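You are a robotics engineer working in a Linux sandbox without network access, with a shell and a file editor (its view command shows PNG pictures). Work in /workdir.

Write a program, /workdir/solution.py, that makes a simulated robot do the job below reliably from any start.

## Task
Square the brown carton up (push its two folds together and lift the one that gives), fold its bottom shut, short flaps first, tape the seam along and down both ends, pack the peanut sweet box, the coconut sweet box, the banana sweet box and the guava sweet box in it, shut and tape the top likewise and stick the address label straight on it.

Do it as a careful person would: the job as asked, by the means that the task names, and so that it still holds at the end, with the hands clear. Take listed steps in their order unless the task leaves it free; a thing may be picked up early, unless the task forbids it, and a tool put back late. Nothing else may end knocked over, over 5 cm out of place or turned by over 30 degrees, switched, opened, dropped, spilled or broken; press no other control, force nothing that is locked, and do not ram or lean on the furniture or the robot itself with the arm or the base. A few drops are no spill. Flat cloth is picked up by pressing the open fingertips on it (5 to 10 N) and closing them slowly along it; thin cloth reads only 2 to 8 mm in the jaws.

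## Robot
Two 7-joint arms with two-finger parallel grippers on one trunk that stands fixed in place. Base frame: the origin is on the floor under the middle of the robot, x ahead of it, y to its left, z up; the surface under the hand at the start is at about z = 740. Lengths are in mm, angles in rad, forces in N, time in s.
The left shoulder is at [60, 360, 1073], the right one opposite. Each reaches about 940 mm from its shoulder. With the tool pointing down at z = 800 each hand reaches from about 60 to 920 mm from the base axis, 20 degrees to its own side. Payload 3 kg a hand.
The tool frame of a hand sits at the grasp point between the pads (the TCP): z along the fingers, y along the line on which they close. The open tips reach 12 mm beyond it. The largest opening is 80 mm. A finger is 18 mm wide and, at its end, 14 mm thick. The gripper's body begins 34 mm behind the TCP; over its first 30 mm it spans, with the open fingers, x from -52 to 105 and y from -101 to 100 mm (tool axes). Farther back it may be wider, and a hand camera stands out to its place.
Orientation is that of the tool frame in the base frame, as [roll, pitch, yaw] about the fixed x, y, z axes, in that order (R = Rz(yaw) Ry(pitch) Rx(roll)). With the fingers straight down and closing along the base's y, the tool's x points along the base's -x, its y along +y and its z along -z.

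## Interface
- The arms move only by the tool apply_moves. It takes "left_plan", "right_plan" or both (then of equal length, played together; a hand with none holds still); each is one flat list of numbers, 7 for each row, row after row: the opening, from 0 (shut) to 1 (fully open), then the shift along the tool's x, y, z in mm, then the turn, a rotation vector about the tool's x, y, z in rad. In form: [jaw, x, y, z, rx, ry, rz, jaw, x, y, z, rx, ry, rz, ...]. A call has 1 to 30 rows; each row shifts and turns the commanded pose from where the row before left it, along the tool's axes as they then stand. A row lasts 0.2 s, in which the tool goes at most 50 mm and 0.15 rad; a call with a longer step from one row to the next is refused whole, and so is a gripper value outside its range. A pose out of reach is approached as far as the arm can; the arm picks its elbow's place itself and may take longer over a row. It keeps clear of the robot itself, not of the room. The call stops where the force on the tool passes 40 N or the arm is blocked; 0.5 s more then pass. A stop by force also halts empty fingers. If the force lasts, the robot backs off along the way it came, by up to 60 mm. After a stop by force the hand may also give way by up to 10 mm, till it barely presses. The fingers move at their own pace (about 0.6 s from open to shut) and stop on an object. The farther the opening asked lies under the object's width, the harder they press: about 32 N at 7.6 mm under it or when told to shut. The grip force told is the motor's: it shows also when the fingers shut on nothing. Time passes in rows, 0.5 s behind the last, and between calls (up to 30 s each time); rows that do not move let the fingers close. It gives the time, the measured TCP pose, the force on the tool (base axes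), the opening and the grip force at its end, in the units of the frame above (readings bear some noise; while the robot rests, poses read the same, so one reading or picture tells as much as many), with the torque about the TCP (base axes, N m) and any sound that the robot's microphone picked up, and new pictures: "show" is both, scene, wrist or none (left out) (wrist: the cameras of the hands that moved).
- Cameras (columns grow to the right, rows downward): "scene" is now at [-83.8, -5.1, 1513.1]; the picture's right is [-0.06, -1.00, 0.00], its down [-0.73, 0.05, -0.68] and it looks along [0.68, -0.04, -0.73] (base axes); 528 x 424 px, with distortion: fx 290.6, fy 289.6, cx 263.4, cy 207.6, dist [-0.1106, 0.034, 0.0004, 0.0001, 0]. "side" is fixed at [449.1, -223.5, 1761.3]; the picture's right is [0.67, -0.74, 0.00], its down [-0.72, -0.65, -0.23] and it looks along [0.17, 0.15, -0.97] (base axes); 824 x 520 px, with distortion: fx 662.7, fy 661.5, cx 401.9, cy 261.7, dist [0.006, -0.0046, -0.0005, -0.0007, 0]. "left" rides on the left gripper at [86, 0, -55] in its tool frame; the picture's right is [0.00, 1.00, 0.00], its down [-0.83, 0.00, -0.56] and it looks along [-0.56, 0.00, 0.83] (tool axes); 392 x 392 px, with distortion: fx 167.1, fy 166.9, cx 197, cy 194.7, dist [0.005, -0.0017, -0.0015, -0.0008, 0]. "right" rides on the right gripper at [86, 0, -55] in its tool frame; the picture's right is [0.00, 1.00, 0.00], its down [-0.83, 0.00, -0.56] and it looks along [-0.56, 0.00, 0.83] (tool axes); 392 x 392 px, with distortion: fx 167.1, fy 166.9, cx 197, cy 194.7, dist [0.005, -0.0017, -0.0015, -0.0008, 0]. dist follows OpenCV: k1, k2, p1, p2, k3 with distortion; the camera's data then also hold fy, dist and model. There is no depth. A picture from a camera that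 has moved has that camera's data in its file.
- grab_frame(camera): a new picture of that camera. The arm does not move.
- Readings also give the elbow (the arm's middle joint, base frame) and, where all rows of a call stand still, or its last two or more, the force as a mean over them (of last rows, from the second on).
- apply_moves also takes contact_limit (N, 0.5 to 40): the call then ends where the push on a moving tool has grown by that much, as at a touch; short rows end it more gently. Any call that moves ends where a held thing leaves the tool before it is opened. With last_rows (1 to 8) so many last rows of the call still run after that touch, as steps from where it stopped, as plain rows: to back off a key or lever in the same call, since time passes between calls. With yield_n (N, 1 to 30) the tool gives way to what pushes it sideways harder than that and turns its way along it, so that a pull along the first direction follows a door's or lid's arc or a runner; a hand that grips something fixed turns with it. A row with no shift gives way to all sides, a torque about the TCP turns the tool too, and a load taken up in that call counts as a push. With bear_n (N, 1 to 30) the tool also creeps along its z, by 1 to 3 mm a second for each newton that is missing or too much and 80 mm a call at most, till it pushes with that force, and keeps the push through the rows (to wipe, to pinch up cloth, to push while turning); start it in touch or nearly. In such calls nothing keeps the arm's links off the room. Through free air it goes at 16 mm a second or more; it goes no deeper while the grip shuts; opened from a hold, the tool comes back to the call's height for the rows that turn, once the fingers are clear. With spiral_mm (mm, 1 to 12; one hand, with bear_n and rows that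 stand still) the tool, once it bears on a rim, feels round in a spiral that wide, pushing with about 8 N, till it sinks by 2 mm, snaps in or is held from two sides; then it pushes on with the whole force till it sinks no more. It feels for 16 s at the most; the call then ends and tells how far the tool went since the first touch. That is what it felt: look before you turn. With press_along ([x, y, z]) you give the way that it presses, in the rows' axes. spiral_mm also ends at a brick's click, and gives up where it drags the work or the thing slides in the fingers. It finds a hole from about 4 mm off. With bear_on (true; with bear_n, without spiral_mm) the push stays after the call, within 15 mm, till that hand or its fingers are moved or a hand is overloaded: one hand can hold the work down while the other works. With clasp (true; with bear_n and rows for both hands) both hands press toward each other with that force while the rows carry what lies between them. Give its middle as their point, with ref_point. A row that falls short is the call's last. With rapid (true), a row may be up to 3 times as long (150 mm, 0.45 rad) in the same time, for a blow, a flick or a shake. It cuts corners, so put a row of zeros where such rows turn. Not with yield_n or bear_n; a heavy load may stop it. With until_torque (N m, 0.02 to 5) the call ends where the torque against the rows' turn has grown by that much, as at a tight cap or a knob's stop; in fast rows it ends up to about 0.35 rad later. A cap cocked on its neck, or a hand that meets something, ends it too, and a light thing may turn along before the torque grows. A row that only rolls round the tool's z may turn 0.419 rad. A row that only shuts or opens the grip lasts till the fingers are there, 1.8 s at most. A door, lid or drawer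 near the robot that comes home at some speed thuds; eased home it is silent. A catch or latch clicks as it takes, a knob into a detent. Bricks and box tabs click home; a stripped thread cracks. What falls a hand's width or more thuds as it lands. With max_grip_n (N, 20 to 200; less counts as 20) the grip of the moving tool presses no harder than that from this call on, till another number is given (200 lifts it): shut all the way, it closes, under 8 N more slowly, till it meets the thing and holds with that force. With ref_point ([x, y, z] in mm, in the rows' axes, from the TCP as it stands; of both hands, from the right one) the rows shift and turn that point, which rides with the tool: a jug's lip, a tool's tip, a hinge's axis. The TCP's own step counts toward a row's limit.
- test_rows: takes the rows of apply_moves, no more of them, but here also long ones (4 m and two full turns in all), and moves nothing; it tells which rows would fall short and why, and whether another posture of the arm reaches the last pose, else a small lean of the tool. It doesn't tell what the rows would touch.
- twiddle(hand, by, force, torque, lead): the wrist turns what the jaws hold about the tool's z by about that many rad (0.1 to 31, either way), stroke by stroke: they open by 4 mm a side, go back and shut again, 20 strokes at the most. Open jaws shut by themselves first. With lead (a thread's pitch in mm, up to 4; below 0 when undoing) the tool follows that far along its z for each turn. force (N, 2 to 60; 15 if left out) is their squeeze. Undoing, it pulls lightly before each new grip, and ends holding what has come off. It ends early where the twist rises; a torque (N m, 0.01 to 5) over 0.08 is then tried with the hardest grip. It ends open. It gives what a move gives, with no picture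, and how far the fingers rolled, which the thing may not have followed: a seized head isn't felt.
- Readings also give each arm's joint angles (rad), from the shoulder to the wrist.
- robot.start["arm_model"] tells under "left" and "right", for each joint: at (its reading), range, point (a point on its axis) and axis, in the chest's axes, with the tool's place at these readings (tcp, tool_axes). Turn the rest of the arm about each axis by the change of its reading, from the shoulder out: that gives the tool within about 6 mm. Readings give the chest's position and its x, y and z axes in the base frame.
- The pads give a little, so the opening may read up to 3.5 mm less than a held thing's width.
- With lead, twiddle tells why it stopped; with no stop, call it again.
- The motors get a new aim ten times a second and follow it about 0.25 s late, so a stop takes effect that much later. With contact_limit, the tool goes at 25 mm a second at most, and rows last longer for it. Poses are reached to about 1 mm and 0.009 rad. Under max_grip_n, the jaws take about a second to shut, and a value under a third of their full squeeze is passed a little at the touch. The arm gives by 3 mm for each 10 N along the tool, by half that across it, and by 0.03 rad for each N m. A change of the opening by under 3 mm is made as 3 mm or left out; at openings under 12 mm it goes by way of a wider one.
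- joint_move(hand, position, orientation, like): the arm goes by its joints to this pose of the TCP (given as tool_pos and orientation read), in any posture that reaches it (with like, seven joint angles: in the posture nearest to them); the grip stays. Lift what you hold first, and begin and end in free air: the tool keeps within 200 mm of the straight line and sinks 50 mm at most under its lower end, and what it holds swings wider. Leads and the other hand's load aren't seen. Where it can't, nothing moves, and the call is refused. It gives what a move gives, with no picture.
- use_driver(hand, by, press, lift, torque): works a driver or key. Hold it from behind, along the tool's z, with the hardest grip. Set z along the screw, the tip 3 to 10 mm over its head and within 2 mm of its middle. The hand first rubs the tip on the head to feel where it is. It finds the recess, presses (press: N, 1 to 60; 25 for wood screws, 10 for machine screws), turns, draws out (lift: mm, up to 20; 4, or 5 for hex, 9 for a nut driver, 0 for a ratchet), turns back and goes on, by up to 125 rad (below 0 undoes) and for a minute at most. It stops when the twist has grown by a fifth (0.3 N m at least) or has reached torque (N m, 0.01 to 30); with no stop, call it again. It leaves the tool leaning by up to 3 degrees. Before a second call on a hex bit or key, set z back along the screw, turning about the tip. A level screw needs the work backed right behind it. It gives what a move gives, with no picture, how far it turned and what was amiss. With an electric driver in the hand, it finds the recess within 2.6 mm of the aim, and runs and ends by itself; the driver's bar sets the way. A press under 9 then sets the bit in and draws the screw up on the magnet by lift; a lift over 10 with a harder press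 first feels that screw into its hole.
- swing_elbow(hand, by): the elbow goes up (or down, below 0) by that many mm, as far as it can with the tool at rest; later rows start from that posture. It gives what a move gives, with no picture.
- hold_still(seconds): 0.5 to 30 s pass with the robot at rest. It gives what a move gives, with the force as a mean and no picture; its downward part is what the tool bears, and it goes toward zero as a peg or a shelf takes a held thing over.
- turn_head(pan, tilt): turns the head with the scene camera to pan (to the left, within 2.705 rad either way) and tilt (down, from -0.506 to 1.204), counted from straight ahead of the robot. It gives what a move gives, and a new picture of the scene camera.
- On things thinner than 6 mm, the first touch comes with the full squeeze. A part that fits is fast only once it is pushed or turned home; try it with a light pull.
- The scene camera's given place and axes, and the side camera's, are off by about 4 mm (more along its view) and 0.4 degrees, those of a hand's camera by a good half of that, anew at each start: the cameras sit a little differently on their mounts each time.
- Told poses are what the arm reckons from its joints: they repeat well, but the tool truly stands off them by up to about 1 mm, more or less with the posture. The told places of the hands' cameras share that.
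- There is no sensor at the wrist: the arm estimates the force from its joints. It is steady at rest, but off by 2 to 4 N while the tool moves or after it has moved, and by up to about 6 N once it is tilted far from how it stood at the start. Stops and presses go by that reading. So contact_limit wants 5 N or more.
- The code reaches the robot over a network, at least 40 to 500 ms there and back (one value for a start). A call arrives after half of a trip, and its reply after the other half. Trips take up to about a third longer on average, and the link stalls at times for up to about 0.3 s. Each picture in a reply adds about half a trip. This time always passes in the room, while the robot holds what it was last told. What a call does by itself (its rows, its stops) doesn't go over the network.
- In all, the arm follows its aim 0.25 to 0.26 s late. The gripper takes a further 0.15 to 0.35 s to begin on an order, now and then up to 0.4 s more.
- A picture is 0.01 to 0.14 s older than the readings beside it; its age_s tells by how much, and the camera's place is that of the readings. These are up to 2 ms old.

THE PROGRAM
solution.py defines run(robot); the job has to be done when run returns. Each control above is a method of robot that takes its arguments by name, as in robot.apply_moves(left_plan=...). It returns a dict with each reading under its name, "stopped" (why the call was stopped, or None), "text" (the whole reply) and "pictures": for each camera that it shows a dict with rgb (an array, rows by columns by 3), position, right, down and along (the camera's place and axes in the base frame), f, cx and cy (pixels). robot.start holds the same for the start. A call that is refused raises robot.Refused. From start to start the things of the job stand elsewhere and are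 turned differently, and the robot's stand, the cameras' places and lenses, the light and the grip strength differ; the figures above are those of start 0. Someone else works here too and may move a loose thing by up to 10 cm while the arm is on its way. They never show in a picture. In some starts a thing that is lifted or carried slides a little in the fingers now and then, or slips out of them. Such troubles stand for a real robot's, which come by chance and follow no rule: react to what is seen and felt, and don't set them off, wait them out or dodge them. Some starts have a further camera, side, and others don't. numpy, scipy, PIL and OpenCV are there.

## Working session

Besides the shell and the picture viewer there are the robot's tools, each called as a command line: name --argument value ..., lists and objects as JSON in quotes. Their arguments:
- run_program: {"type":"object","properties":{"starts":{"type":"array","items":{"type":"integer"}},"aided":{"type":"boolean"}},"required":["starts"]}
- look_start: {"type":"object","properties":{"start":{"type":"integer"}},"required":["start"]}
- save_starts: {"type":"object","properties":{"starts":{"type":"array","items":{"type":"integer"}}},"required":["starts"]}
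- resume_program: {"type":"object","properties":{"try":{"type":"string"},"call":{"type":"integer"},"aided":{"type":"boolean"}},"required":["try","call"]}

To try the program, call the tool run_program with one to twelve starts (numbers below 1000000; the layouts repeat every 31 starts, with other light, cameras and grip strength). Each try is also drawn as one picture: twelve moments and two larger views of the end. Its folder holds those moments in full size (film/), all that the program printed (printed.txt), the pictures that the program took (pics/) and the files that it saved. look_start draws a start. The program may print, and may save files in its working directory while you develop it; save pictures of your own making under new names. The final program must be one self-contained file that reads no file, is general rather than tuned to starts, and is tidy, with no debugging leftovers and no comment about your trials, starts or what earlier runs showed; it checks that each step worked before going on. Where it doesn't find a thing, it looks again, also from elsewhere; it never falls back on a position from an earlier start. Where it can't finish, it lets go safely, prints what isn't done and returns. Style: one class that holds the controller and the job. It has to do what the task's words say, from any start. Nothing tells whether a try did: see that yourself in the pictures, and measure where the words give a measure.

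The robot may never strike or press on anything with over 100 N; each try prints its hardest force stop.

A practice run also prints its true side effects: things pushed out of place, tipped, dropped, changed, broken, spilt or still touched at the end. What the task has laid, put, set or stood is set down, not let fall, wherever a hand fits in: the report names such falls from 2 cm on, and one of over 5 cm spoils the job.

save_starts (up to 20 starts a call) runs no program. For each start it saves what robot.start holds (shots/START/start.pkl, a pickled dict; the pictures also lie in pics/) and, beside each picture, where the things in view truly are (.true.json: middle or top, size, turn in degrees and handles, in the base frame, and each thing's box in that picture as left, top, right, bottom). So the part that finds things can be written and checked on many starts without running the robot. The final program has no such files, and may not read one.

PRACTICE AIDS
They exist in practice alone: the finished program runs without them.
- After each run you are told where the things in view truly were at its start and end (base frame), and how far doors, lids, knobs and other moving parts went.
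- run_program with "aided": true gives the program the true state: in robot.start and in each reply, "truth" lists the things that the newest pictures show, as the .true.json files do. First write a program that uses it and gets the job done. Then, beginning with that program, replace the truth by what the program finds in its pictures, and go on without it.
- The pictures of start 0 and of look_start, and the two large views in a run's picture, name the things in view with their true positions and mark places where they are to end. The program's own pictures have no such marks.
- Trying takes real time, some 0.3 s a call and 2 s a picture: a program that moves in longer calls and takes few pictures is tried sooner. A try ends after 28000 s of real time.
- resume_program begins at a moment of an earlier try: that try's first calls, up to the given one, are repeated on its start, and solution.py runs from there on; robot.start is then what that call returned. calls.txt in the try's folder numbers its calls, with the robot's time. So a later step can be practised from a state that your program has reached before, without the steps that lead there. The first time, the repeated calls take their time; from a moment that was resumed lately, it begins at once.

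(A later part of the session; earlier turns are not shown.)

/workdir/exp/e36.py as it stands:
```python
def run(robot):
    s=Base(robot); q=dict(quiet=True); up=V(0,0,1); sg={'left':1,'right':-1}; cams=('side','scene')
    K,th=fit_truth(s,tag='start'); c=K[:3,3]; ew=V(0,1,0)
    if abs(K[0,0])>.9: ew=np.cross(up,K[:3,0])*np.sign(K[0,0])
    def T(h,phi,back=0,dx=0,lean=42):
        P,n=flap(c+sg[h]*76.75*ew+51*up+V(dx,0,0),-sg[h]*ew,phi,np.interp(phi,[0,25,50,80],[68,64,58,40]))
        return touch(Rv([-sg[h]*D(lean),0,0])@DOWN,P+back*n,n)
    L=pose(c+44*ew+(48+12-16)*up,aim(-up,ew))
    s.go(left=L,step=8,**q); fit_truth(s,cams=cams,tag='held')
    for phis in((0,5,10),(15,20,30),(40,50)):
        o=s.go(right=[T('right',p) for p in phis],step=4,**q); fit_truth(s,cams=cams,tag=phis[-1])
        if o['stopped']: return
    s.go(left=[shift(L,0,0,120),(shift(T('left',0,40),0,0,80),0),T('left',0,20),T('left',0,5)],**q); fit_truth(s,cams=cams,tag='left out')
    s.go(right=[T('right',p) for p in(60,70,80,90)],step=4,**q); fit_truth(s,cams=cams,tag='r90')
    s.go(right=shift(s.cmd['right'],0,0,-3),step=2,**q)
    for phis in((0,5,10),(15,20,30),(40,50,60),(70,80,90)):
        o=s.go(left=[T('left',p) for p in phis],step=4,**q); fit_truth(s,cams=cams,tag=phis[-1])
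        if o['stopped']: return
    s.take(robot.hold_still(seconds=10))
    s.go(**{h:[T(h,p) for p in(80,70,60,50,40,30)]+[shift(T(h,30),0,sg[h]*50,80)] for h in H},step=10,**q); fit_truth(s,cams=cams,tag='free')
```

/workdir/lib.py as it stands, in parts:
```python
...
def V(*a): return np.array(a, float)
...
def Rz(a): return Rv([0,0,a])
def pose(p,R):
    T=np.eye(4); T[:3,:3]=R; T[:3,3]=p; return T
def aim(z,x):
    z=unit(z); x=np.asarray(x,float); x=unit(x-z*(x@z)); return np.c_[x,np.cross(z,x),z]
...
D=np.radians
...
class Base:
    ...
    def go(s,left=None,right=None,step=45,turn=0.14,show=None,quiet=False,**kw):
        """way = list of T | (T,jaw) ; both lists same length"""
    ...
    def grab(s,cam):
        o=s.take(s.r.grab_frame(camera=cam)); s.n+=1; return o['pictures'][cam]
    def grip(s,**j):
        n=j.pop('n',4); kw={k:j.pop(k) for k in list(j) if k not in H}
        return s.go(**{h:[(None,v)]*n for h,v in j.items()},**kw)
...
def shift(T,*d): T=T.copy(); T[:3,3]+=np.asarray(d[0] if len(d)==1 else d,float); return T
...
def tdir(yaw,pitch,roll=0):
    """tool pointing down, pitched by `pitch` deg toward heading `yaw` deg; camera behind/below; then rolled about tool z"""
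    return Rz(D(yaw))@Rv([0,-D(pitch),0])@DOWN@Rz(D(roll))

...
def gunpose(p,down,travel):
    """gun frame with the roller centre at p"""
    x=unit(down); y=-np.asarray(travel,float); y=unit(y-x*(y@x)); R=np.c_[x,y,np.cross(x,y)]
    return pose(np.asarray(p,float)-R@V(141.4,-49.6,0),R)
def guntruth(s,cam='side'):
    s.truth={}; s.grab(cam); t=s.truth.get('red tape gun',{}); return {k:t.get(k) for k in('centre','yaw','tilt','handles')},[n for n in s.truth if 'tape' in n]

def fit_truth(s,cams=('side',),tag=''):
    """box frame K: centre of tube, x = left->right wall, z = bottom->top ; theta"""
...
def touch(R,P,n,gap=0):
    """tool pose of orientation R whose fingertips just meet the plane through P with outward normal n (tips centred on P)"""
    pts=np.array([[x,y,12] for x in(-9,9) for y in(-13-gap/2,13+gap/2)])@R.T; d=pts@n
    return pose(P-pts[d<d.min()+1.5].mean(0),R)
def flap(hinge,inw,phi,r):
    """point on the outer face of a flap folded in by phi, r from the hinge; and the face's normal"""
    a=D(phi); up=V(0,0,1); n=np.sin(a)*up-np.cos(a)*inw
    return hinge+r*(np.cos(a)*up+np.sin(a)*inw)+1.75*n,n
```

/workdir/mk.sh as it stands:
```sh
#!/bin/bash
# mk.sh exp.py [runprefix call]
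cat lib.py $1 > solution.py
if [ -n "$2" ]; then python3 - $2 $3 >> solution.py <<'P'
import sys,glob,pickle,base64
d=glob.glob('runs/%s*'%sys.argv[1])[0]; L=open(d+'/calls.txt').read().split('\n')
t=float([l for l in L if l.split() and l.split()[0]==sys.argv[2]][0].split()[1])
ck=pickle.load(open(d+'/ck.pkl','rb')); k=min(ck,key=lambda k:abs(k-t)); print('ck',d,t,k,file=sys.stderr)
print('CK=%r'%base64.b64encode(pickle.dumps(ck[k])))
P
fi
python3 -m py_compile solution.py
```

resume_program --try "043_start22" --call 146 --aided true

```text
start 22: the program ran to its end; ended at 255 s after 14 calls; force stops 0; side effects: parcel left bottom is still touched; parcel back bottom is still touched; parcel right bottom is still touched; picture: runs/044_start22/film.png
truly, at the start (base frame, mm): brown carton middle [556.0, -105.0, 742.0], turned -90.0 degrees; peanut sweet box middle [448.0, 73.0, 759.0], turned -55.0 degrees; brown carton inside top [512.0, -105.0, 818.0], turned -90.0 degrees; coconut sweet box middle [478.0, 246.0, 757.0], turned -126.0 degrees; banana sweet box middle [556.0, 143.0, 755.0], turned -169.0 degrees; guava sweet box middle [770.0, 1.0, 758.0], turned 15.0 degrees; address label middle [713.0, 110.0, 815.0], turned -90.0 degrees; brown carton back top flap middle [644.0, -256.0, 751.0], turned to 0.0 degrees (shut 90.0, open 0.0); brown carton back wall middle [555.0, -255.0, 751.0], turned to 178.0 degrees (shut 90.0, open 0.0); label feeder middle [746.0, 110.0, 777.0], turned -90.0 degrees; brown carton back bottom flap middle [466.0, -255.0, 751.0], turned to 0.0 degrees (shut 90.0, open 0.0); brown carton front top flap middle [645.0, -106.0, 742.0], turned to 0.0 degrees (shut 90.0, open 0.0); brown carton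 left top flap middle [641.0, -76.0, 748.0], turned to 0.0 degrees (shut 90.0, open 0.0); brown carton left wall middle [556.0, -75.0, 748.0], turned to 2.0 degrees (shut 90.0, open 0.0); brown carton front bottom flap middle [467.0, -105.0, 742.0], turned to 0.0 degrees (shut 90.0, open 0.0); red tape gun middle [614.0, -566.0, 769.0], turned 10.0 degrees
truly, at the end (base frame, mm): brown carton middle [564.0, -123.0, 866.0], turned -179.0 degrees; peanut sweet box middle [448.0, 73.0, 759.0], turned -55.0 degrees; coconut sweet box middle [478.0, 246.0, 757.0], turned -126.0 degrees; banana sweet box middle [556.0, 143.0, 755.0], turned -169.0 degrees; guava sweet box middle [770.0, 1.0, 758.0], turned 15.0 degrees; address label middle [713.0, 110.0, 815.0], turned -90.0 degrees; brown carton back bottom flap middle [559.0, -260.0, 951.0], turned to 26.0 degrees (shut 90.0, open 0.0); brown carton front bottom flap middle [564.0, -123.0, 955.0], turned to 0.1 degrees (shut 90.0, open 0.0); brown carton left bottom flap middle [632.0, -197.0, 902.0], turned to 106.9 degrees (shut 90.0, open 0.0); brown carton right bottom flap middle [491.0, -202.0, 901.0], turned to 108.8 degrees (shut 90.0, open 0.0); brown carton back wall middle [559.0, -276.0, 866.0], turned to 92.6 degrees (shut 90.0, open 0.0); brown carton right wall middle [455.0, -201.0, 866.0], turned to 87.4 degrees (shut 90.0, open 0.0); brown carton left wall middle [668.0, -199.0, 866.0], turned to 87.4 degrees (shut 90.0, open 0.0); brown carton front top flap middle [564.0, -125.0, 778.0], turned to 2.6 degrees (shut 90.0, open 0.0); brown carton right top flap middle [455.0, -201.0, 782.0], turned to 0.0 degrees (shut 90.0, open 0.0); brown carton left top flap middle [668.0, -199.0, 782.0], turned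 to 0.0 degrees (shut 90.0, open 0.0)
truly, parts that move: brown carton back top flap turns from 90 (shut) to 0 (open) degrees: 0 at the start, 0 to 0.8 on the way, 0.8 at the end; brown carton back wall turns from 90 (shut) to 0 (open) degrees: 178 at the start, 92 to 178 on the way, 92.6 at the end; brown carton back bottom flap turns from 90 (shut) to 0 (open) degrees: 0 at the start, -2 to 26 on the way, 26 at the end; brown carton front top flap turns from 90 (shut) to 0 (open) degrees: 0 at the start, 0 to 2.6 on the way, 2.6 at the end; brown carton left top flap turns from 90 (shut) to 0 (open) degrees: 0 at the start, 0 to 0 on the way, 0 at the end; brown carton left wall turns from 90 (shut) to 0 (open) degrees: 2 at the start, 2 to 88 on the way, 87.4 at the end; brown carton front bottom flap turns from 90 (shut) to 0 (open) degrees: 0 at the start, 0 to 0.1 on the way, 0.1 at the end; brown carton right bottom flap turns from 90 (shut) to 0 (open) degrees: 74.2 at the start, 74.1 to 108.8 on the way, 108.8 at the end
 == start c=[ 561. -202.  866.] x=[-1.   -0.01  0.  ] z=[-0.  0. -1.] th=87.4 kB=-0 fB=0 ft=1 lB=94 lt=0 rB=95 rt=0 Fl [ 1.8 -1.2  3.3] Fr [-0.4  0.8 -1.1]
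 == held c=[ 561. -201.  866.] x=[-1.   -0.01 -0.  ] z=[-0.  0. -1.] th=87.4 kB=-0 fB=0 ft=1 lB=106 lt=0 rB=108 rt=0 Fl [ 2.3 -2.6  3.3] Fr [-0.4  0.8 -1.2]
 == 10 c=[ 561. -200.  866.] x=[-1.   -0.01  0.  ] z=[-0.  0. -1.] th=87.4 kB=8 fB=0 ft=2 lB=107 lt=0 rB=108 rt=0 Fl [ 1.7 -0.2  3.5] Fr [-0.4 -2.8  2.9]
 == 30 c=[ 561. -200.  866.] x=[-1.   -0.01  0.  ] z=[-0.  0. -1.] th=87.4 kB=26 fB=0 ft=3 lB=107 lt=0 rB=109 rt=0 Fl [1.8 1.  3. ] Fr [-2.7 -2.4  6.4]
   UNREACHABLE right hand would fall short: row 6, 7 (row 6: the arm would meet the other arm; short by 3.0 mm and 0.0 rad; no clear posture reaches the last pose from here; it does with the tool turned by [0.192, 0.14, 0.122] rad about the base axes)
```

```bash
cd /workdir && tail -8 runs/044_start22/calls.txt && python3 - <<'E'
s=open('exp/e36.py').read()
s=s.replace("    s.go(left=L,step=8,**q); fit_truth(s,cams=cams,tag='held')\n","").replace("for phis in((0,5,10),(15,20,30),(40,50)):","for phis in((36,42),):")
open('exp/e37.py','w').write(s)
E
```

```text
153 252.2 s apply_moves
154 252.2 s grab_frame
155 252.4 s grab_frame
156 252.5 s test_rows
157 254.5 s apply_moves
158 254.6 s grab_frame
159 254.7 s grab_frame
160 254.9 s test_rows
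```

```bash
cd /workdir && ./mk.sh exp/e37.py 044 159
```

```text
ck runs/044_start22 254.7 254.5
```

resume_program --try "044_start22" --call 159 --aided true

```text
start 22: the program ran to its end; ended at 292 s after 36 calls; force stops 0; side effects: none; picture: runs/045_start22/film.png
truly, at the start (base frame, mm): brown carton middle [556.0, -105.0, 742.0], turned -90.0 degrees; peanut sweet box middle [448.0, 73.0, 759.0], turned -55.0 degrees; brown carton inside top [512.0, -105.0, 818.0], turned -90.0 degrees; coconut sweet box middle [478.0, 246.0, 757.0], turned -126.0 degrees; banana sweet box middle [556.0, 143.0, 755.0], turned -169.0 degrees; guava sweet box middle [770.0, 1.0, 758.0], turned 15.0 degrees; address label middle [713.0, 110.0, 815.0], turned -90.0 degrees; brown carton back top flap middle [644.0, -256.0, 751.0], turned to 0.0 degrees (shut 90.0, open 0.0); brown carton back wall middle [555.0, -255.0, 751.0], turned to 178.0 degrees (shut 90.0, open 0.0); label feeder middle [746.0, 110.0, 777.0], turned -90.0 degrees; brown carton back bottom flap middle [466.0, -255.0, 751.0], turned to 0.0 degrees (shut 90.0, open 0.0); brown carton front top flap middle [645.0, -106.0, 742.0], turned to 0.0 degrees (shut 90.0, open 0.0); brown carton left top flap middle [641.0, -76.0, 748.0], turned to 0.0 degrees (shut 90.0, open 0.0); brown carton left wall middle [556.0, -75.0, 748.0], turned to 2.0 degrees (shut 90.0, open 0.0); brown carton front bottom flap middle [467.0, -105.0, 742.0], turned to 0.0 degrees (shut 90.0, open 0.0); red tape gun middle [614.0, -566.0, 769.0], turned 10.0 degrees
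truly, at the end (base frame, mm): brown carton middle [565.0, -131.0, 866.0], turned -180.0 degrees; peanut sweet box middle [448.0, 73.0, 759.0], turned -55.0 degrees; brown carton inside top [565.0, -208.0, 911.0], turned -180.0 degrees; coconut sweet box middle [478.0, 246.0, 757.0], turned -126.0 degrees; banana sweet box middle [556.0, 143.0, 755.0], turned -169.0 degrees; guava sweet box middle [770.0, 1.0, 758.0], turned 15.0 degrees; address label middle [713.0, 110.0, 815.0], turned -90.0 degrees; brown carton front bottom flap middle [565.0, -153.0, 948.0], turned to 35.2 degrees (shut 90.0, open 0.0); brown carton back bottom flap middle [559.0, -254.0, 940.0], turned to 53.1 degrees (shut 90.0, open 0.0); brown carton right bottom flap middle [493.0, -210.0, 914.0], turned to 88.8 degrees (shut 90.0, open 0.0); brown carton back wall middle [559.0, -285.0, 866.0], turned to 92.5 degrees (shut 90.0, open 0.0); brown carton left bottom flap middle [631.0, -206.0, 914.0], turned to 88.4 degrees (shut 90.0, open 0.0); brown carton left wall middle [669.0, -208.0, 866.0], turned to 87.5 degrees (shut 90.0, open 0.0); brown carton right wall middle [455.0, -209.0, 866.0], turned to 87.5 degrees (shut 90.0, open 0.0); brown carton back top flap middle [559.0, -282.0, 778.0], turned to 4.6 degrees (shut 90.0, open 0.0); brown carton front top flap middle [565.0, -132.0, 778.0], turned to 1.2 degrees (shut 90.0, open 0.0)
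truly, parts that move: brown carton back top flap turns from 90 (shut) to 0 (open) degrees: 0 at the start, -0.1 to 14.6 on the way, 4.6 at the end; brown carton back wall turns from 90 (shut) to 0 (open) degrees: 178 at the start, 92.5 to 178 on the way, 92.5 at the end; brown carton back bottom flap turns from 90 (shut) to 0 (open) degrees: 0 at the start, -0.3 to 90.3 on the way, 53.1 at the end; brown carton front top flap turns from 90 (shut) to 0 (open) degrees: 0 at the start, 0 to 2.6 on the way, 1.2 at the end; brown carton left top flap turns from 90 (shut) to 0 (open) degrees: 0 at the start, 0 to 0 on the way, 0 at the end; brown carton left wall turns from 90 (shut) to 0 (open) degrees: 2 at the start, 2 to 87.5 on the way, 87.5 at the end; brown carton front bottom flap turns from 90 (shut) to 0 (open) degrees: 0 at the start, 0 to 62.3 on the way, 35.2 at the end; brown carton left bottom flap turns from 90 (shut) to 0 (open) degrees: 94.1 at the start, 83 to 107 on the way, 88.4 at the end
 == start c=[ 562. -200.  866.] x=[-1.   -0.01 -0.  ] z=[ 0. -0. -1.] th=87.4 kB=26 kt=-0 fB=0 ft=3 lB=107 lt=0 rB=109 rt=0 Fl [1.8 0.9 3. ] Fr [-2.6 -2.4  6.6]
 == 42 c=[ 562. -200.  866.] x=[-1.   -0.01 -0.  ] z=[ 0. -0. -1.] th=87.4 kB=40 kt=0 fB=0 ft=2 lB=107 lt=0 rB=109 rt=0 Fl [ 2.  -0.4  3. ] Fr [ 0.  -1.   6.5]
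 == left out c=[ 561. -199.  866.] x=[-1.   -0.01 -0.  ] z=[ 0. -0. -1.] th=87.4 kB=40 kt=-0 fB=0 ft=3 lB=83 lt=0 rB=88 Fl [ 1.9 -0.2 -1.5] Fr [-2.9 -0.4  4.6]
 == r90 c=[ 563. -193.  866.] x=[-1.  0. -0.] z=[ 0.  0. -1.] th=87.4 kB=83 kt=8 fB=2 lB=89 lt=0 rB=90 Fl [ 2.9 -0.9 -1.8] Fr [0.  0.7 7.3]
 == 10 c=[ 563. -195.  866.] x=[-1.  0. -0.] z=[ 0.  0. -1.] th=87.4 kB=90 kt=9 fB=12 lB=90 lt=0 rB=90 Fl [0.2 3.5 0.4] Fr [ 0.9 -2.7  4.9]
 == 30 c=[ 563. -195.  866.] x=[-1.  0. -0.] z=[ 0.  0. -1.] th=87.4 kB=90 kt=9 fB=31 lB=90 lt=0 rB=90 rt=0 Fl [0.7 1.9 5.5] Fr [ 0.7 -2.   4.9]
 == 60 c=[ 564. -203.  868.] x=[-1.    0.01 -0.  ] z=[ 0.    0.05 -1.  ] th=87.4 kB=90 kt=11 fB=54 ft=1 lB=90 lt=0 rB=90 rt=0 Fl [-2.8 13.1  4.7] Fr [ -1.  -12.4   5.1]
 == 90 c=[ 564. -204.  865.] x=[-1.    0.01  0.  ] z=[ 0.    0.01 -1.  ] th=87.4 kB=90 kt=15 fB=62 ft=2 lB=90 rB=90 Fl [-3.7  4.7 33.7] Fr [ 3.3 -9.6 -5.6]
 == free c=[ 562. -208.  866.] x=[-1.   -0.01  0.  ] z=[-0.  0. -1.] th=87.5 kB=53 kt=5 fB=35 ft=1 lB=88 rB=89 rt=0 Fl [ 3.4 -2.5 -2. ] Fr [-0.9  0.3 -3.2]
```

```bash
cd /workdir
cat exp/e11.py | head -40; tail -3 runs/045_start22/calls.txt
cat > exp/e38.py <<'E'

def run(robot):
    s=Base(robot); q=dict(quiet=True); up=V(0,0,1); sg={'left':1,'right':-1}; cams=('side','scene')
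    K,th=fit_truth(s,tag='start'); c=K[:3,3]; ew=V(0,1,0); el=V(1,0,0)
    def T(h,phi,back=0,dx=0,lean=35):
        P,n=flap(c+sg[h]*76.75*ew+51*up+V(dx,0,0),-sg[h]*ew,phi,np.interp(phi,[0,25,50,80],[68,64,58,50]))
        return touch(aim(-np.cos(D(lean))*up-np.sin(D(lean))*sg[h]*ew,sg[h]*ew),P+back*n,n)
    g=guntruth(s)[0]; print(g)
    Gn=pose([614,-566,769],Rz(D(g['yaw'] or 10))); rel=pose([-40,-12,0],tdir(0,0)); P=Gn@rel
    s.go(left=[shift(s.cmd['left'],0,30,30),shift(T('left',30,30),0,0,40),T('left',30,8)],right=[(shift(s.cmd['right'],0,-60,30),.6),shift(P,0,0,200),shift(P,0,0,60)],**q)
    s.go(left=[T('left',p) for p in(30,40,50,60,70,80,90)],step=5,**q); fit_truth(s,cams=cams,tag='l90')
    s.go(right=P,step=20,**q); s.grip(right=0); s.go(right=shift(P,0,0,150),**q)
    s.go(left=[T('left',p) for p in(80,70,60,50,40)]+[shift(T('left',40),0,0,60)],step=10,**q); fit_truth(s,cams=cams,tag='free')
    R=aim(-np.cos(D(15))*up+np.sin(D(15))*el,-el)
    L=touch(R,c-45*el+52.75*up,up,80)
    s.go(left=[(shift(L,0,0,110),1),shift(L,0,0,50)],**q); s.go(left=shift(L,0,0,-1),step=5); fit_truth(s,cams=cams,tag='hold')
    s.mem.update(rel=rel,L=L)
    G=lambda p,ga:gunpose(p,[-np.sin(D(ga)),0,-np.cos(D(ga))],[-np.cos(D(ga)),0,np.sin(D(ga))])@rel
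    s.go(right=[gunpose([640,-560,950],[0,-1,0],[-1,0,0])@rel,G([740,-420,930],0),G([740,-300,900],30),G(c+V(150,0,10),45)]); fit_truth(s,cams=cams,tag='ready')
E
./mk.sh exp/e38.py 045 $(tail -1 runs/045_start22/calls.txt | cut -d' ' -f1)
```

```text
def run(robot):
    s=Base(robot)
    C=pose([556,-105,740],Rz(D(-90)))
    P=lambda *a:(C@V(*a,1))[:3]
    def tip(x,z,hd,pitch):
        R=tdir(-90+hd,pitch); return pose(P(x,0,z+max(0,18*np.sin(D(pitch))))-R@V(-9,0,12),R)
    L=lambda x,p=0,z=1:tip(x,z,0,p)
    Rr=lambda x,p=0,z=1:tip(x,z,180,p)
    q=dict(quiet=True)
    s.go(left=[(shift(L(-120),0,0,120),.75)],right=[(shift(Rr(70),0,0,120),1),Rr(70,0,20)],**q)
    s.go(right=[Rr(70,0,6),Rr(130,0,6),Rr(130,0,40)],step=8,**q)
    K,th=fit_truth(s); C=pose(K[:3,3]*V(1,1,0)+V(0,0,740)-75*K[:3,0],Rz(np.arctan2(K[1,0],K[0,0])))
    s.go(left=[L(-115,0,30),L(-115)],right=[(Rr(265,0,40),.75),Rr(265)],step=20,**q)
    s.go(left=L(-90,0,.5),right=Rr(240),step=3,**q)
    def arc(th,b=0):
        th=D(th); return Rr(105+150*np.cos(th)+3.5*np.sin(th)-b,0,max(1,150*np.sin(th)-6))
    def left(th):
        T=L(-105,20); pts=(handpts(T)-C[:3,3])@C[:3,:3]; pts=pts[pts[:,2]<150]; a=D(th)
        pen=((pts[:,0]+105)*np.sin(a)-(pts[:,2]-3.5)*np.cos(a)+3.5).max()/np.sin(a)
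        return L(-105-max(0,pen)+1,20)
    s.go(right=[arc(5,15),arc(10,12)],step=2,**q)
    s.go(left=[L(-97),L(-101,8),L(-103,20)],right=[arc(15,8),arc(20,4),arc(25,3)],step=4,**q)
    ths=np.arange(30,111,5)
    s.go(left=[left(t) if t>55 else L(-103,20) for t in ths],right=[arc(t,3) for t in ths],step=14,**q); fit_truth(s,tag='110')
    s.go(right=shift(s.cmd['right'],0,-120,0),step=14,**q)
    s.go(right=shift(s.cmd['right'],0,0,70),left=shift(s.cmd['left'],0,100,150),**q)
    K,th=fit_truth(s,tag='rest'); C=pose(K[:3,3]*V(1,1,0)+V(0,0,740)-75*np.cos(D(th))*K[:3,0],Rz(np.arctan2(K[1,0],K[0,0])))
    def top(t,dz): return pose(P(30+150*np.cos(D(t)),0,7+150*np.sin(D(t))+12+dz),tdir(90,0))
    s.go(right=top(th,15),**q); s.go(right=top(th,-7),step=4)
    s.go(right=[top(t,-7) for t in np.arange(th,101,4)],step=11); fit_truth(s,tag='100')
    s.go(right=[top(t,-6) for t in np.arange(100,126,5)],step=11); fit_truth(s,tag='125')
    s.go(right=[top(t,-5) for t in np.arange(125,89,-5)],step=14); s.go(right=top(90,30),**q); fit_truth(s,tag='rest')
193 291.9 s apply_moves
194 292.0 s grab_frame
195 292.2 s grab_frameck runs/045_start22 292.2 291.9
```

resume_program --try "045_start22" --call 195 --aided true

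```text
start 22: the program ran to its end; ended at 317 s after 25 calls; force stops 0; side effects: parcel back bottom is still touched; parcel front bottom is still touched; parcel gun is still touched; picture: runs/046_start22/film.png
truly, at the start (base frame, mm): brown carton middle [556.0, -105.0, 742.0], turned -90.0 degrees; peanut sweet box middle [448.0, 73.0, 759.0], turned -55.0 degrees; brown carton inside top [512.0, -105.0, 818.0], turned -90.0 degrees; coconut sweet box middle [478.0, 246.0, 757.0], turned -126.0 degrees; banana sweet box middle [556.0, 143.0, 755.0], turned -169.0 degrees; guava sweet box middle [770.0, 1.0, 758.0], turned 15.0 degrees; address label middle [713.0, 110.0, 815.0], turned -90.0 degrees; brown carton back top flap middle [644.0, -256.0, 751.0], turned to 0.0 degrees (shut 90.0, open 0.0); brown carton back wall middle [555.0, -255.0, 751.0], turned to 178.0 degrees (shut 90.0, open 0.0); label feeder middle [746.0, 110.0, 777.0], turned -90.0 degrees; brown carton back bottom flap middle [466.0, -255.0, 751.0], turned to 0.0 degrees (shut 90.0, open 0.0); brown carton front top flap middle [645.0, -106.0, 742.0], turned to 0.0 degrees (shut 90.0, open 0.0); brown carton left top flap middle [641.0, -76.0, 748.0], turned to 0.0 degrees (shut 90.0, open 0.0); brown carton left wall middle [556.0, -75.0, 748.0], turned to 2.0 degrees (shut 90.0, open 0.0); brown carton front bottom flap middle [467.0, -105.0, 742.0], turned to 0.0 degrees (shut 90.0, open 0.0); red tape gun middle [614.0, -566.0, 769.0], turned 10.0 degrees
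truly, at the end (base frame, mm): brown carton middle [565.0, -148.0, 866.0], turned -180.0 degrees; peanut sweet box middle [448.0, 73.0, 759.0], turned -55.0 degrees; coconut sweet box middle [478.0, 246.0, 757.0], turned -126.0 degrees; banana sweet box middle [556.0, 143.0, 755.0], turned -169.0 degrees; guava sweet box middle [770.0, 1.0, 758.0], turned 15.0 degrees; address label middle [713.0, 110.0, 815.0], turned -90.0 degrees; brown carton right bottom flap middle [493.0, -227.0, 913.0], turned to 89.5 degrees (shut 90.0, open 0.0); brown carton front bottom flap middle [565.0, -185.0, 928.0], turned to 73.8 degrees (shut 90.0, open 0.0); red tape gun middle [613.0, -562.0, 919.0], turned 10.0 degrees; brown carton back bottom flap middle [559.0, -264.0, 921.0], turned to 83.9 degrees (shut 90.0, open 0.0); brown carton right wall middle [455.0, -226.0, 866.0], turned to 87.5 degrees (shut 90.0, open 0.0); brown carton left bottom flap middle [631.0, -223.0, 914.0], turned to 89.3 degrees (shut 90.0, open 0.0); brown carton back wall middle [559.0, -302.0, 866.0], turned to 92.5 degrees (shut 90.0, open 0.0); brown carton left wall middle [669.0, -225.0, 866.0], turned to 87.5 degrees (shut 90.0, open 0.0); brown carton right top flap middle [455.0, -226.0, 781.0], turned to 0.0 degrees (shut 90.0, open 0.0); brown carton front top flap middle [565.0, -149.0, 778.0], turned to 0.5 degrees (shut 90.0, open 0.0)
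truly, parts that move: brown carton back top flap turns from 90 (shut) to 0 (open) degrees: 0 at the start, -0.1 to 14.6 on the way, 4.6 at the end; brown carton back wall turns from 90 (shut) to 0 (open) degrees: 178 at the start, 92.5 to 178 on the way, 92.5 at the end; brown carton back bottom flap turns from 90 (shut) to 0 (open) degrees: 0 at the start, 0 to 90.3 on the way, 83.9 at the end; brown carton front top flap turns from 90 (shut) to 0 (open) degrees: 0 at the start, 0 to 4.8 on the way, 0.5 at the end; brown carton left top flap turns from 90 (shut) to 0 (open) degrees: 0 at the start, 0 to 0 on the way, 0 at the end; brown carton left wall turns from 90 (shut) to 0 (open) degrees: 2 at the start, 2 to 87.5 on the way, 87.5 at the end; brown carton front bottom flap turns from 90 (shut) to 0 (open) degrees: 0 at the start, 0 to 87.3 on the way, 73.8 at the end; brown carton left bottom flap turns from 90 (shut) to 0 (open) degrees: 106.9 at the start, 83 to 107 on the way, 89.3 at the end
 == start c=[ 562. -208.  866.] x=[-1. -0.  0.] z=[-0.  0. -1.] th=87.5 kB=53 kt=5 fB=35 ft=1 lB=88 rB=89 Fl [ 3.5 -2.3 -1.6] Fr [-0.8  1.  -2.6]
{'centre': None, 'yaw': None, 'tilt': None, 'handles': None}
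 == l90 c=[ 562. -219.  866.] x=[-1.   -0.01  0.  ] z=[-0.  0. -1.] th=87.5 kB=53 fB=86 ft=5 lB=90 rB=89 Fl [ 3.5 -2.2  6.8] Fr [-0.9  0.  -0.6]
  #8 t=305 r p=[ 578.1 -585.   768.3] err=[ 1.4 -0.2 -0.7] rot=0.2 F=[-1.5 -0.3 -0.4] gap=21.8 g=36.3 q=[-0.28  0.59 -0.12  2.13  0.16  0.43 -0.7 ]
 == free c=[ 562. -224.  866.] x=[-1. -0. -0.] z=[ 0.  0. -1.] th=87.5 kB=53 fB=49 ft=1 lB=89 rB=89 Fl [ 1.6 -1.3 -2.2] Fr [ 1.1  0.6 -5.2]
  #14 t=316 l p=[ 522.5 -208.2  938.5] err=[-0.1 -0.   6.6] rot=0.3 F=[ 0.  -0.9 11.2] gap=79.6 g=0.1 q=[ 0.71  0.64  0.26  1.54 -0.49  0.86  1.22]
 == hold c=[ 562. -225.  866.] x=[-1.   -0.01  0.  ] z=[-0.  0. -1.] th=87.5 kB=84 fB=74 ft=0 lB=89 rB=90 rt=0 Fl [ 0.  -0.9 11.2] Fr [ 0.   0.7 -4.8]
   MY IK FAILS right 0.11 [-0.289  1.613  1.248  0.407  0.293  1.468  2.057]
   UNREACHABLE right hand would fall short: row 29 (row 29: the arm is stretched; short by 37.0 mm and 0.122 rad; no clear posture reaches the last pose from here; it does with the tool turned by [0.087, 0.0, -0.524] rad about the base axes)
```

```bash
cd /workdir && tail -5 runs/046_start22/calls.txt
cat > exp/e39.py <<'E'

def run(robot):
    s=Base(robot); q=dict(quiet=True); up=V(0,0,1); sg={'left':1,'right':-1}; cams=('side','scene')
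    K,th=fit_truth(s,tag='start'); c=K[:3,3]; ew=V(0,1,0); el=V(1,0,0)
    rel=pose([-40,-12,0],tdir(0,0))
    R=aim(-np.cos(D(25))*up+np.sin(D(25))*el,-el)
    L=touch(R,c-65*el+52.75*up,up,80)
    s.go(left=[shift(s.cmd['left'],0,0,30),shift(L,0,0,30)],**q); s.go(left=shift(L,0,0,-1),step=5); fit_truth(s,cams=cams,tag='hold')
    G=lambda p,ga:gunpose(p,[-np.sin(D(ga)),0,-np.cos(D(ga))],[-np.cos(D(ga)),0,np.sin(D(ga))])@rel
    s.go(right=[gunpose([640,-560,950],[0,-1,0],[-1,0,0])@rel,G([700,-420,970],0),G(c+V(125,0,80),10)]); fit_truth(s,cams=cams,tag='ready')
    s.go(right=[G(c+V(128,0,30),10)],**q)
    s.go(right=[G(c+V(108.5+12.3-2,0,30),10)],step=4); fit_truth(s,cams=cams,tag='wall')
    s.go(right=[G(c+V(108.5+10.3*np.cos(a),0,52.75+10.3*np.sin(a)),10) for a in D(np.arange(0,91,15))]+[G(c+V(70,0,52.75+9.3),10)],step=4); fit_truth(s,cams=cams,tag='top')
    s.grab('left'); s.grab('right')
E
./mk.sh exp/e39.py 046 217
```

```text
216 313.3 s test_rows
217 316.1 s apply_moves
218 316.2 s grab_frame
219 316.3 s grab_frame
220 316.5 s test_rowsck runs/046_start22 316.1 316.1
```

resume_program --try "046_start22" --call 217 --aided true

```text
start 22: the program ran to its end; ended at 335 s after 23 calls; force stops 0; side effects: parcel back bottom is still touched; parcel front bottom is still touched; parcel gun is still touched; picture: runs/047_start22/film.png
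truly, at the start (base frame, mm): brown carton middle [556.0, -105.0, 742.0], turned -90.0 degrees; peanut sweet box middle [448.0, 73.0, 759.0], turned -55.0 degrees; brown carton inside top [512.0, -105.0, 818.0], turned -90.0 degrees; coconut sweet box middle [478.0, 246.0, 757.0], turned -126.0 degrees; banana sweet box middle [556.0, 143.0, 755.0], turned -169.0 degrees; guava sweet box middle [770.0, 1.0, 758.0], turned 15.0 degrees; address label middle [713.0, 110.0, 815.0], turned -90.0 degrees; brown carton back top flap middle [644.0, -256.0, 751.0], turned to 0.0 degrees (shut 90.0, open 0.0); brown carton back wall middle [555.0, -255.0, 751.0], turned to 178.0 degrees (shut 90.0, open 0.0); label feeder middle [746.0, 110.0, 777.0], turned -90.0 degrees; brown carton back bottom flap middle [466.0, -255.0, 751.0], turned to 0.0 degrees (shut 90.0, open 0.0); brown carton front top flap middle [645.0, -106.0, 742.0], turned to 0.0 degrees (shut 90.0, open 0.0); brown carton left top flap middle [641.0, -76.0, 748.0], turned to 0.0 degrees (shut 90.0, open 0.0); brown carton left wall middle [556.0, -75.0, 748.0], turned to 2.0 degrees (shut 90.0, open 0.0); brown carton front bottom flap middle [467.0, -105.0, 742.0], turned to 0.0 degrees (shut 90.0, open 0.0); red tape gun middle [614.0, -566.0, 769.0], turned 10.0 degrees
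truly, at the end (base frame, mm): brown carton middle [552.0, -153.0, 866.0], turned 179.0 degrees; peanut sweet box middle [448.0, 73.0, 759.0], turned -55.0 degrees; brown carton inside top [550.0, -230.0, 911.0], turned 179.0 degrees; coconut sweet box middle [478.0, 246.0, 757.0], turned -126.0 degrees; banana sweet box middle [556.0, 143.0, 755.0], turned -169.0 degrees; guava sweet box middle [770.0, 1.0, 758.0], turned 15.0 degrees; address label middle [713.0, 110.0, 815.0], turned -90.0 degrees; brown carton right bottom flap middle [482.0, -228.0, 914.0], turned to 89.3 degrees (shut 90.0, open 0.0); brown carton front bottom flap middle [551.0, -191.0, 921.0], turned to 84.1 degrees (shut 90.0, open 0.0); red tape gun middle [719.0, -227.0, 1064.0], turned -172.0 degrees; brown carton back bottom flap middle [550.0, -268.0, 921.0], turned to 84.3 degrees (shut 90.0, open 0.0); brown carton right wall middle [443.0, -227.0, 866.0], turned to 90.2 degrees (shut 90.0, open 0.0); brown carton back wall middle [549.0, -306.0, 866.0], turned to 89.8 degrees (shut 90.0, open 0.0); brown carton left bottom flap middle [619.0, -231.0, 914.0], turned to 89.3 degrees (shut 90.0, open 0.0); brown carton right top flap middle [443.0, -227.0, 781.0], turned to -0.0 degrees (shut 90.0, open 0.0); brown carton left wall middle [657.0, -232.0, 866.0], turned to 90.2 degrees (shut 90.0, open 0.0)
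truly, parts that move: brown carton back top flap turns from 90 (shut) to 0 (open) degrees: 0 at the start, 0 to 4.6 on the way, 4.6 at the end; brown carton back wall turns from 90 (shut) to 0 (open) degrees: 178 at the start, 89.8 to 178 on the way, 89.8 at the end; brown carton back bottom flap turns from 90 (shut) to 0 (open) degrees: 0 at the start, 0 to 84.3 on the way, 84.3 at the end; brown carton front top flap turns from 90 (shut) to 0 (open) degrees: 0 at the start, 0 to 4.8 on the way, 1.2 at the end; brown carton left top flap turns from 90 (shut) to 0 (open) degrees: 0 at the start, 0 to 0 on the way, 0 at the end; brown carton left wall turns from 90 (shut) to 0 (open) degrees: 2 at the start, 2 to 90.2 on the way, 90.2 at the end; brown carton front bottom flap turns from 90 (shut) to 0 (open) degrees: 0 at the start, 0 to 87.3 on the way, 84.1 at the end; brown carton right bottom flap turns from 90 (shut) to 0 (open) degrees: 88.8 at the start, 88.8 to 89.5 on the way, 89.3 at the end
 == start c=[ 562. -225.  866.] x=[-1.   -0.01  0.  ] z=[-0. -0. -1.] th=87.5 kB=84 fB=74 lB=89 rB=90 rt=0 Fl [ 0.  -0.9 11.2] Fr [ 0.   0.7 -4.8]
  #3 t=320 l p=[ 499.7 -226.2  938.1] err=[-0.3 -0.9  5.6] rot=0.4 F=[ 1.3  0.2 12.1] gap=79.2 g=0.0 q=[ 0.83  0.61  0.18  1.61 -0.67  0.78  1.43]
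 == hold c=[ 554. -227.  866.] x=[-1.   -0.02  0.  ] z=[-0. -0. -1.] th=87.6 kB=83 fB=82 lB=90 rB=90 rt=0 Fl [ 1.3  0.2 12.1] Fr [-0.2  0.9 -4.6]
  #6 t=327 r p=[ 756.2 -225.5 1117. ] err=[ 0.7 -0.2 -1.2] rot=0.8 F=[-1.4 -0.2 -4.6] gap=21.8 g=35.9 q=[-0.24  0.63  0.16  1.46  1.43  1.62  1.23]
 == ready c=[ 554. -226.  866.] x=[-1.   -0.02  0.  ] z=[-0. -0. -1.] th=87.6 kB=84 fB=83 lB=90 rB=90 rt=0 Fl [ 2.4 -0.1 10.2] Fr [-1.4 -0.2 -4.6]
  #10 t=329 r p=[ 749.4 -225.2 1067.4] err=[ 0.1  0.1 -0.8] rot=0.4 F=[-1.4 -0.5 -5.2] gap=21.8 g=36.0 q=[-0.24  0.68  0.16  1.51  1.42  1.61  1.14]
 == wall c=[ 554. -226.  866.] x=[-1.   -0.01  0.  ] z=[-0.  0. -1.] th=87.6 kB=84 fB=83 lB=90 rB=90 rt=0 Fl [ 3.5  0.4 10.2] Fr [-1.4 -0.5 -5.2]
  #13 t=335 r p=[ 703.1 -226.5 1103.8] err=[ 2.6 -1.2  3.5] rot=2.8 F=[ 7.1 -0.3  3.4] gap=23.4 g=35.8 q=[-0.27  0.48  0.18  1.73  1.44  1.62  1.07]
 == top c=[ 550. -229.  866.] x=[-1.    0.02  0.  ] z=[-0.  0. -1.] th=90.2 kB=84 fB=84 lB=89 rB=89 rt=-0 Fl [-0.6 -0.2  8.8] Fr [ 7.1 -0.3  3.4]
```

```bash
cd /workdir && ls runs/047_start22/pics | grep png | tail -6 | tr '\n' ' '; cat > last.sh <<'E'
#!/bin/bash
# last.sh cams... : montage of the last picture of each camera of the latest run
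d=$(ls -d runs/* | tail -1); f=""
for c in "$@"; do f="$f $(ls $d/pics/*_$c.png | tail -1)"; done
python3 - $f <<'P'
import sys
from PIL import Image
ims=[Image.open(f).convert('RGB') for f in sys.argv[1:]]
h=520; ims=[i.resize((int(i.width*h/i.height),h),Image.LANCZOS) for i in ims]
M=Image.new('RGB',(sum(i.width for i in ims),h)); x=0
for i in ims: M.paste(i,(x,0)); x+=i.width
M.save('v/m.png')
P
E
chmod +x last.sh; ./last.sh side left right
```

```text
277_side.png 278_scene.png 281_side.png 282_scene.png 283_left.png 284_right.png 
```

View /workdir/v/m.png

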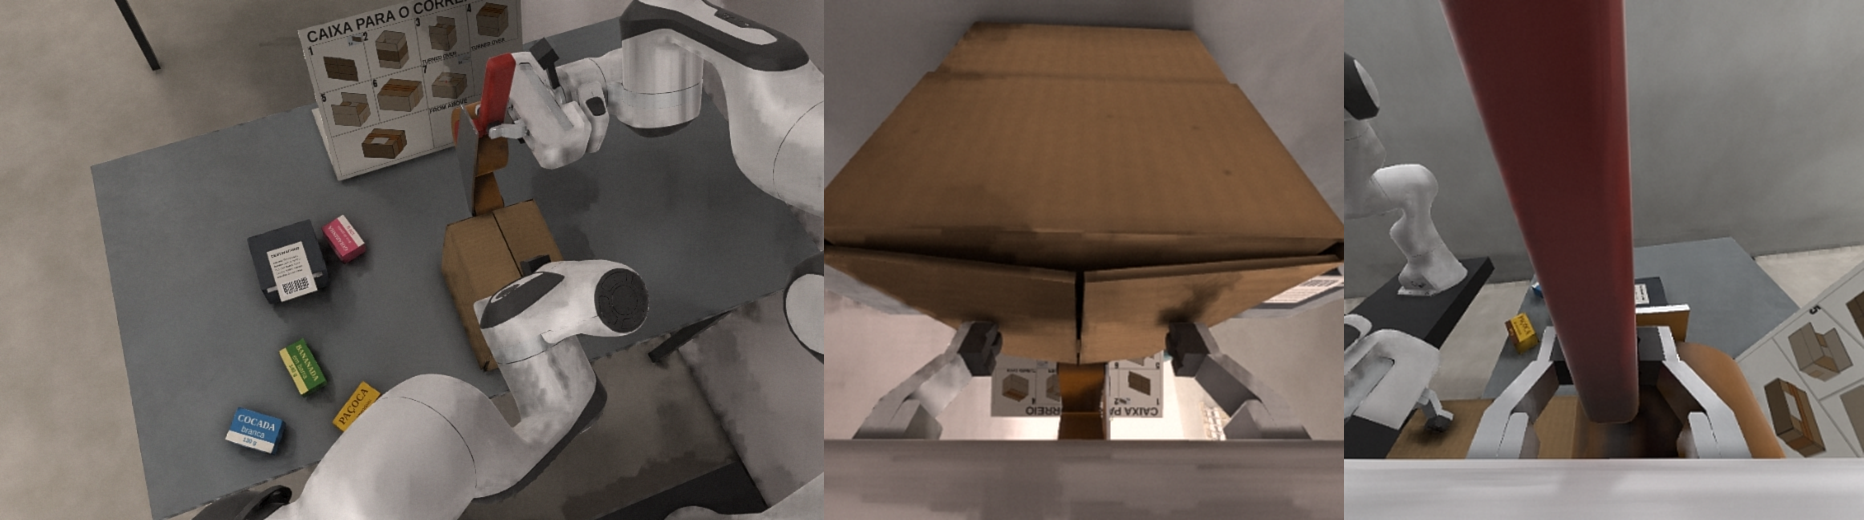

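```bash
cd /workdir && grep apply runs/047_start22/calls.txt | tail -7
cat > exp/e40.py <<'E'

def run(robot):
    s=Base(robot); q=dict(quiet=True); up=V(0,0,1); sg={'left':1,'right':-1}; cams=('side','scene')
    K,th=fit_truth(s,tag='start'); c=K[:3,3]; ew=V(0,1,0); el=V(1,0,0)
    rel=pose([-40,-12,0],tdir(0,0)); L=s.cmd['left']
    s.go(left=[(shift(L,0,0,3),j) for j in(.9,.8,.7,.6,.5,.4,.3,.3,.3)],**q); s.go(left=shift(L,0,0,-3),step=2); fit_truth(s,cams=cams,tag='hold')
    G=lambda p,ga:gunpose(p,[-np.sin(D(ga)),0,-np.cos(D(ga))],[-np.cos(D(ga)),0,np.sin(D(ga))])@rel
    s.go(right=[G(c+V(128,0,15),15)],**q); print(guntruth(s))
    s.go(right=[G(c+V(108.5+12.3-5,0,15),15)],step=3); fit_truth(s,cams=cams,tag='wall')
    s.go(right=[G(c+V(108.5+7.3*np.cos(a),0,54+9.3*np.sin(a)),15) for a in D(np.arange(0,91,15))],step=4)
    s.go(right=[G(c+V(50,0,54+9.3),15)],step=4); fit_truth(s,cams=cams,tag='top'); print(guntruth(s))
    s.grab('left'); s.grab('right')
E
./mk.sh exp/e40.py 047 228
```

```text
217 316.1 s apply_moves
220 317.5 s apply_moves
222 319.6 s apply_moves
226 326.6 s apply_moves
230 327.9 s apply_moves
232 329.2 s apply_moves
236 334.6 s apply_movesck runs/047_start22 326.8 326.6
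```

resume_program --try "047_start22" --call 228 --aided true

```text
start 22: the program ran to its end; ended at 343 s after 23 calls; force stops 0; side effects: parcel back bottom is still touched; parcel front bottom is still touched; parcel gun is still touched; picture: runs/048_start22/film.png
truly, at the start (base frame, mm): brown carton middle [556.0, -105.0, 742.0], turned -90.0 degrees; peanut sweet box middle [448.0, 73.0, 759.0], turned -55.0 degrees; brown carton inside top [512.0, -105.0, 818.0], turned -90.0 degrees; coconut sweet box middle [478.0, 246.0, 757.0], turned -126.0 degrees; banana sweet box middle [556.0, 143.0, 755.0], turned -169.0 degrees; guava sweet box middle [770.0, 1.0, 758.0], turned 15.0 degrees; address label middle [713.0, 110.0, 815.0], turned -90.0 degrees; brown carton back top flap middle [644.0, -256.0, 751.0], turned to 0.0 degrees (shut 90.0, open 0.0); brown carton back wall middle [555.0, -255.0, 751.0], turned to 178.0 degrees (shut 90.0, open 0.0); label feeder middle [746.0, 110.0, 777.0], turned -90.0 degrees; brown carton back bottom flap middle [466.0, -255.0, 751.0], turned to 0.0 degrees (shut 90.0, open 0.0); brown carton front top flap middle [645.0, -106.0, 742.0], turned to 0.0 degrees (shut 90.0, open 0.0); brown carton left top flap middle [641.0, -76.0, 748.0], turned to 0.0 degrees (shut 90.0, open 0.0); brown carton left wall middle [556.0, -75.0, 748.0], turned to 2.0 degrees (shut 90.0, open 0.0); brown carton front bottom flap middle [467.0, -105.0, 742.0], turned to 0.0 degrees (shut 90.0, open 0.0); red tape gun middle [614.0, -566.0, 769.0], turned 10.0 degrees
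truly, at the end (base frame, mm): brown carton middle [556.0, -153.0, 866.0], turned -179.0 degrees; peanut sweet box middle [448.0, 73.0, 759.0], turned -55.0 degrees; brown carton inside top [557.0, -230.0, 911.0], turned -179.0 degrees; coconut sweet box middle [478.0, 246.0, 757.0], turned -126.0 degrees; banana sweet box middle [556.0, 143.0, 755.0], turned -169.0 degrees; guava sweet box middle [770.0, 1.0, 758.0], turned 15.0 degrees; address label middle [713.0, 110.0, 815.0], turned -90.0 degrees; brown carton right bottom flap middle [485.0, -232.0, 913.0], turned to 90.0 degrees (shut 90.0, open 0.0); red tape gun middle [694.0, -227.0, 1053.0], turned -180.0 degrees; brown carton front bottom flap middle [556.0, -191.0, 917.0], turned to 90.3 degrees (shut 90.0, open 0.0); brown carton back bottom flap middle [551.0, -268.0, 917.0], turned to 90.3 degrees (shut 90.0, open 0.0); brown carton right wall middle [447.0, -231.0, 866.0], turned to 87.5 degrees (shut 90.0, open 0.0); brown carton left bottom flap middle [622.0, -227.0, 913.0], turned to 90.0 degrees (shut 90.0, open 0.0); brown carton right top flap middle [447.0, -231.0, 781.0], turned to 0.0 degrees (shut 90.0, open 0.0); brown carton left wall middle [661.0, -228.0, 866.0], turned to 87.5 degrees (shut 90.0, open 0.0); brown carton front top flap middle [556.0, -153.0, 778.0], turned to 0.4 degrees (shut 90.0, open 0.0)
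truly, parts that move: brown carton back top flap turns from 90 (shut) to 0 (open) degrees: 0 at the start, 0 to 0 on the way, 0 at the end; brown carton back wall turns from 90 (shut) to 0 (open) degrees: 178 at the start, 92.4 to 178 on the way, 92.5 at the end; brown carton back bottom flap turns from 90 (shut) to 0 (open) degrees: 0 at the start, 0 to 90.3 on the way, 90.3 at the end; brown carton front top flap turns from 90 (shut) to 0 (open) degrees: 0 at the start, 0 to 0.4 on the way, 0.4 at the end; brown carton left top flap turns from 90 (shut) to 0 (open) degrees: 0 at the start, 0 to 0 on the way, 0 at the end; brown carton left wall turns from 90 (shut) to 0 (open) degrees: 2 at the start, 2 to 87.6 on the way, 87.5 at the end; brown carton front bottom flap turns from 90 (shut) to 0 (open) degrees: 0 at the start, 0 to 90.3 on the way, 90.3 at the end; brown carton right bottom flap turns from 90 (shut) to 0 (open) degrees: 89.5 at the start, 88.8 to 90 on the way, 90 at the end
 == start c=[ 554. -226.  866.] x=[-1.   -0.01  0.  ] z=[-0.  0. -1.] th=87.6 kB=84 fB=83 lB=90 rB=90 rt=0 Fl [ 2.7  0.6 10.4] Fr [-1.6  0.4 -4.7]
  #3 t=331 l p=[ 499.6 -225.3  933.4] err=[-0.4 -0.   3.9] rot=0.1 F=[-0.4  2.3  8. ] gap=23.8 g=0.1 q=[ 0.82  0.62  0.2   1.61 -0.7   0.78  1.44]
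 == hold c=[ 554. -230.  866.] x=[-1.   -0.02  0.  ] z=[-0. -0. -1.] th=87.5 kB=90 fB=90 lB=90 rB=90 rt=0 Fl [-0.4  2.3  8. ] Fr [-2.  -0.4 -5.4]
({'centre': [772.0, -226.0, 1005.0], 'yaw': -180.0, 'tilt': 90, 'handles': [[780.0, -226.0, 1100.0]]}, ['red tape gun'])
  #8 t=334 r p=[ 752.8 -226.6 1045.3] err=[-0.2 -0.1 -1.3] rot=0.5 F=[-1.3  0.6 -4. ] gap=21.8 g=36.2 q=[-0.24  0.72  0.16  1.49  1.41  1.61  1.2 ]
 == wall c=[ 554. -230.  866.] x=[-1.   -0.02  0.  ] z=[-0. -0. -1.] th=87.5 kB=90 fB=90 lB=90 rB=90 rt=0 Fl [0.3 1.5 7.2] Fr [-1.3  0.6 -4. ]
  #11 t=339 r p=[ 746.2 -226.2 1094.2] err=[ 0.5  0.3 -0.7] rot=0.5 F=[-1.4 -0.9 -4.7] gap=21.8 g=35.8 q=[-0.25  0.63  0.17  1.52  1.42  1.61  1.26]
   NOTE heard rip, rip
  #12 t=342 r p=[ 687.1 -226.6 1095. ] err=[-0.1 -0.1  0.1] rot=0.7 F=[-0.8 -0.2 -2. ] gap=21.8 g=36.4 q=[-0.24  0.45  0.13  1.79  1.44  1.64  1.18]
 == top c=[ 554. -230.  866.] x=[-1.   -0.02  0.  ] z=[-0.  0. -1.] th=87.5 kB=90 fB=90 lB=90 rB=90 rt=0 Fl [0.7 0.8 7. ] Fr [-0.8 -0.2 -2. ]
({'centre': [694.0, -227.0, 1053.0], 'yaw': -180.0, 'tilt': 90, 'handles': [[702.0, -227.0, 1148.0]]}, ['red tape gun'])
```

```bash
cd /workdir && ./last.sh side left
```

```text
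(no output)
```

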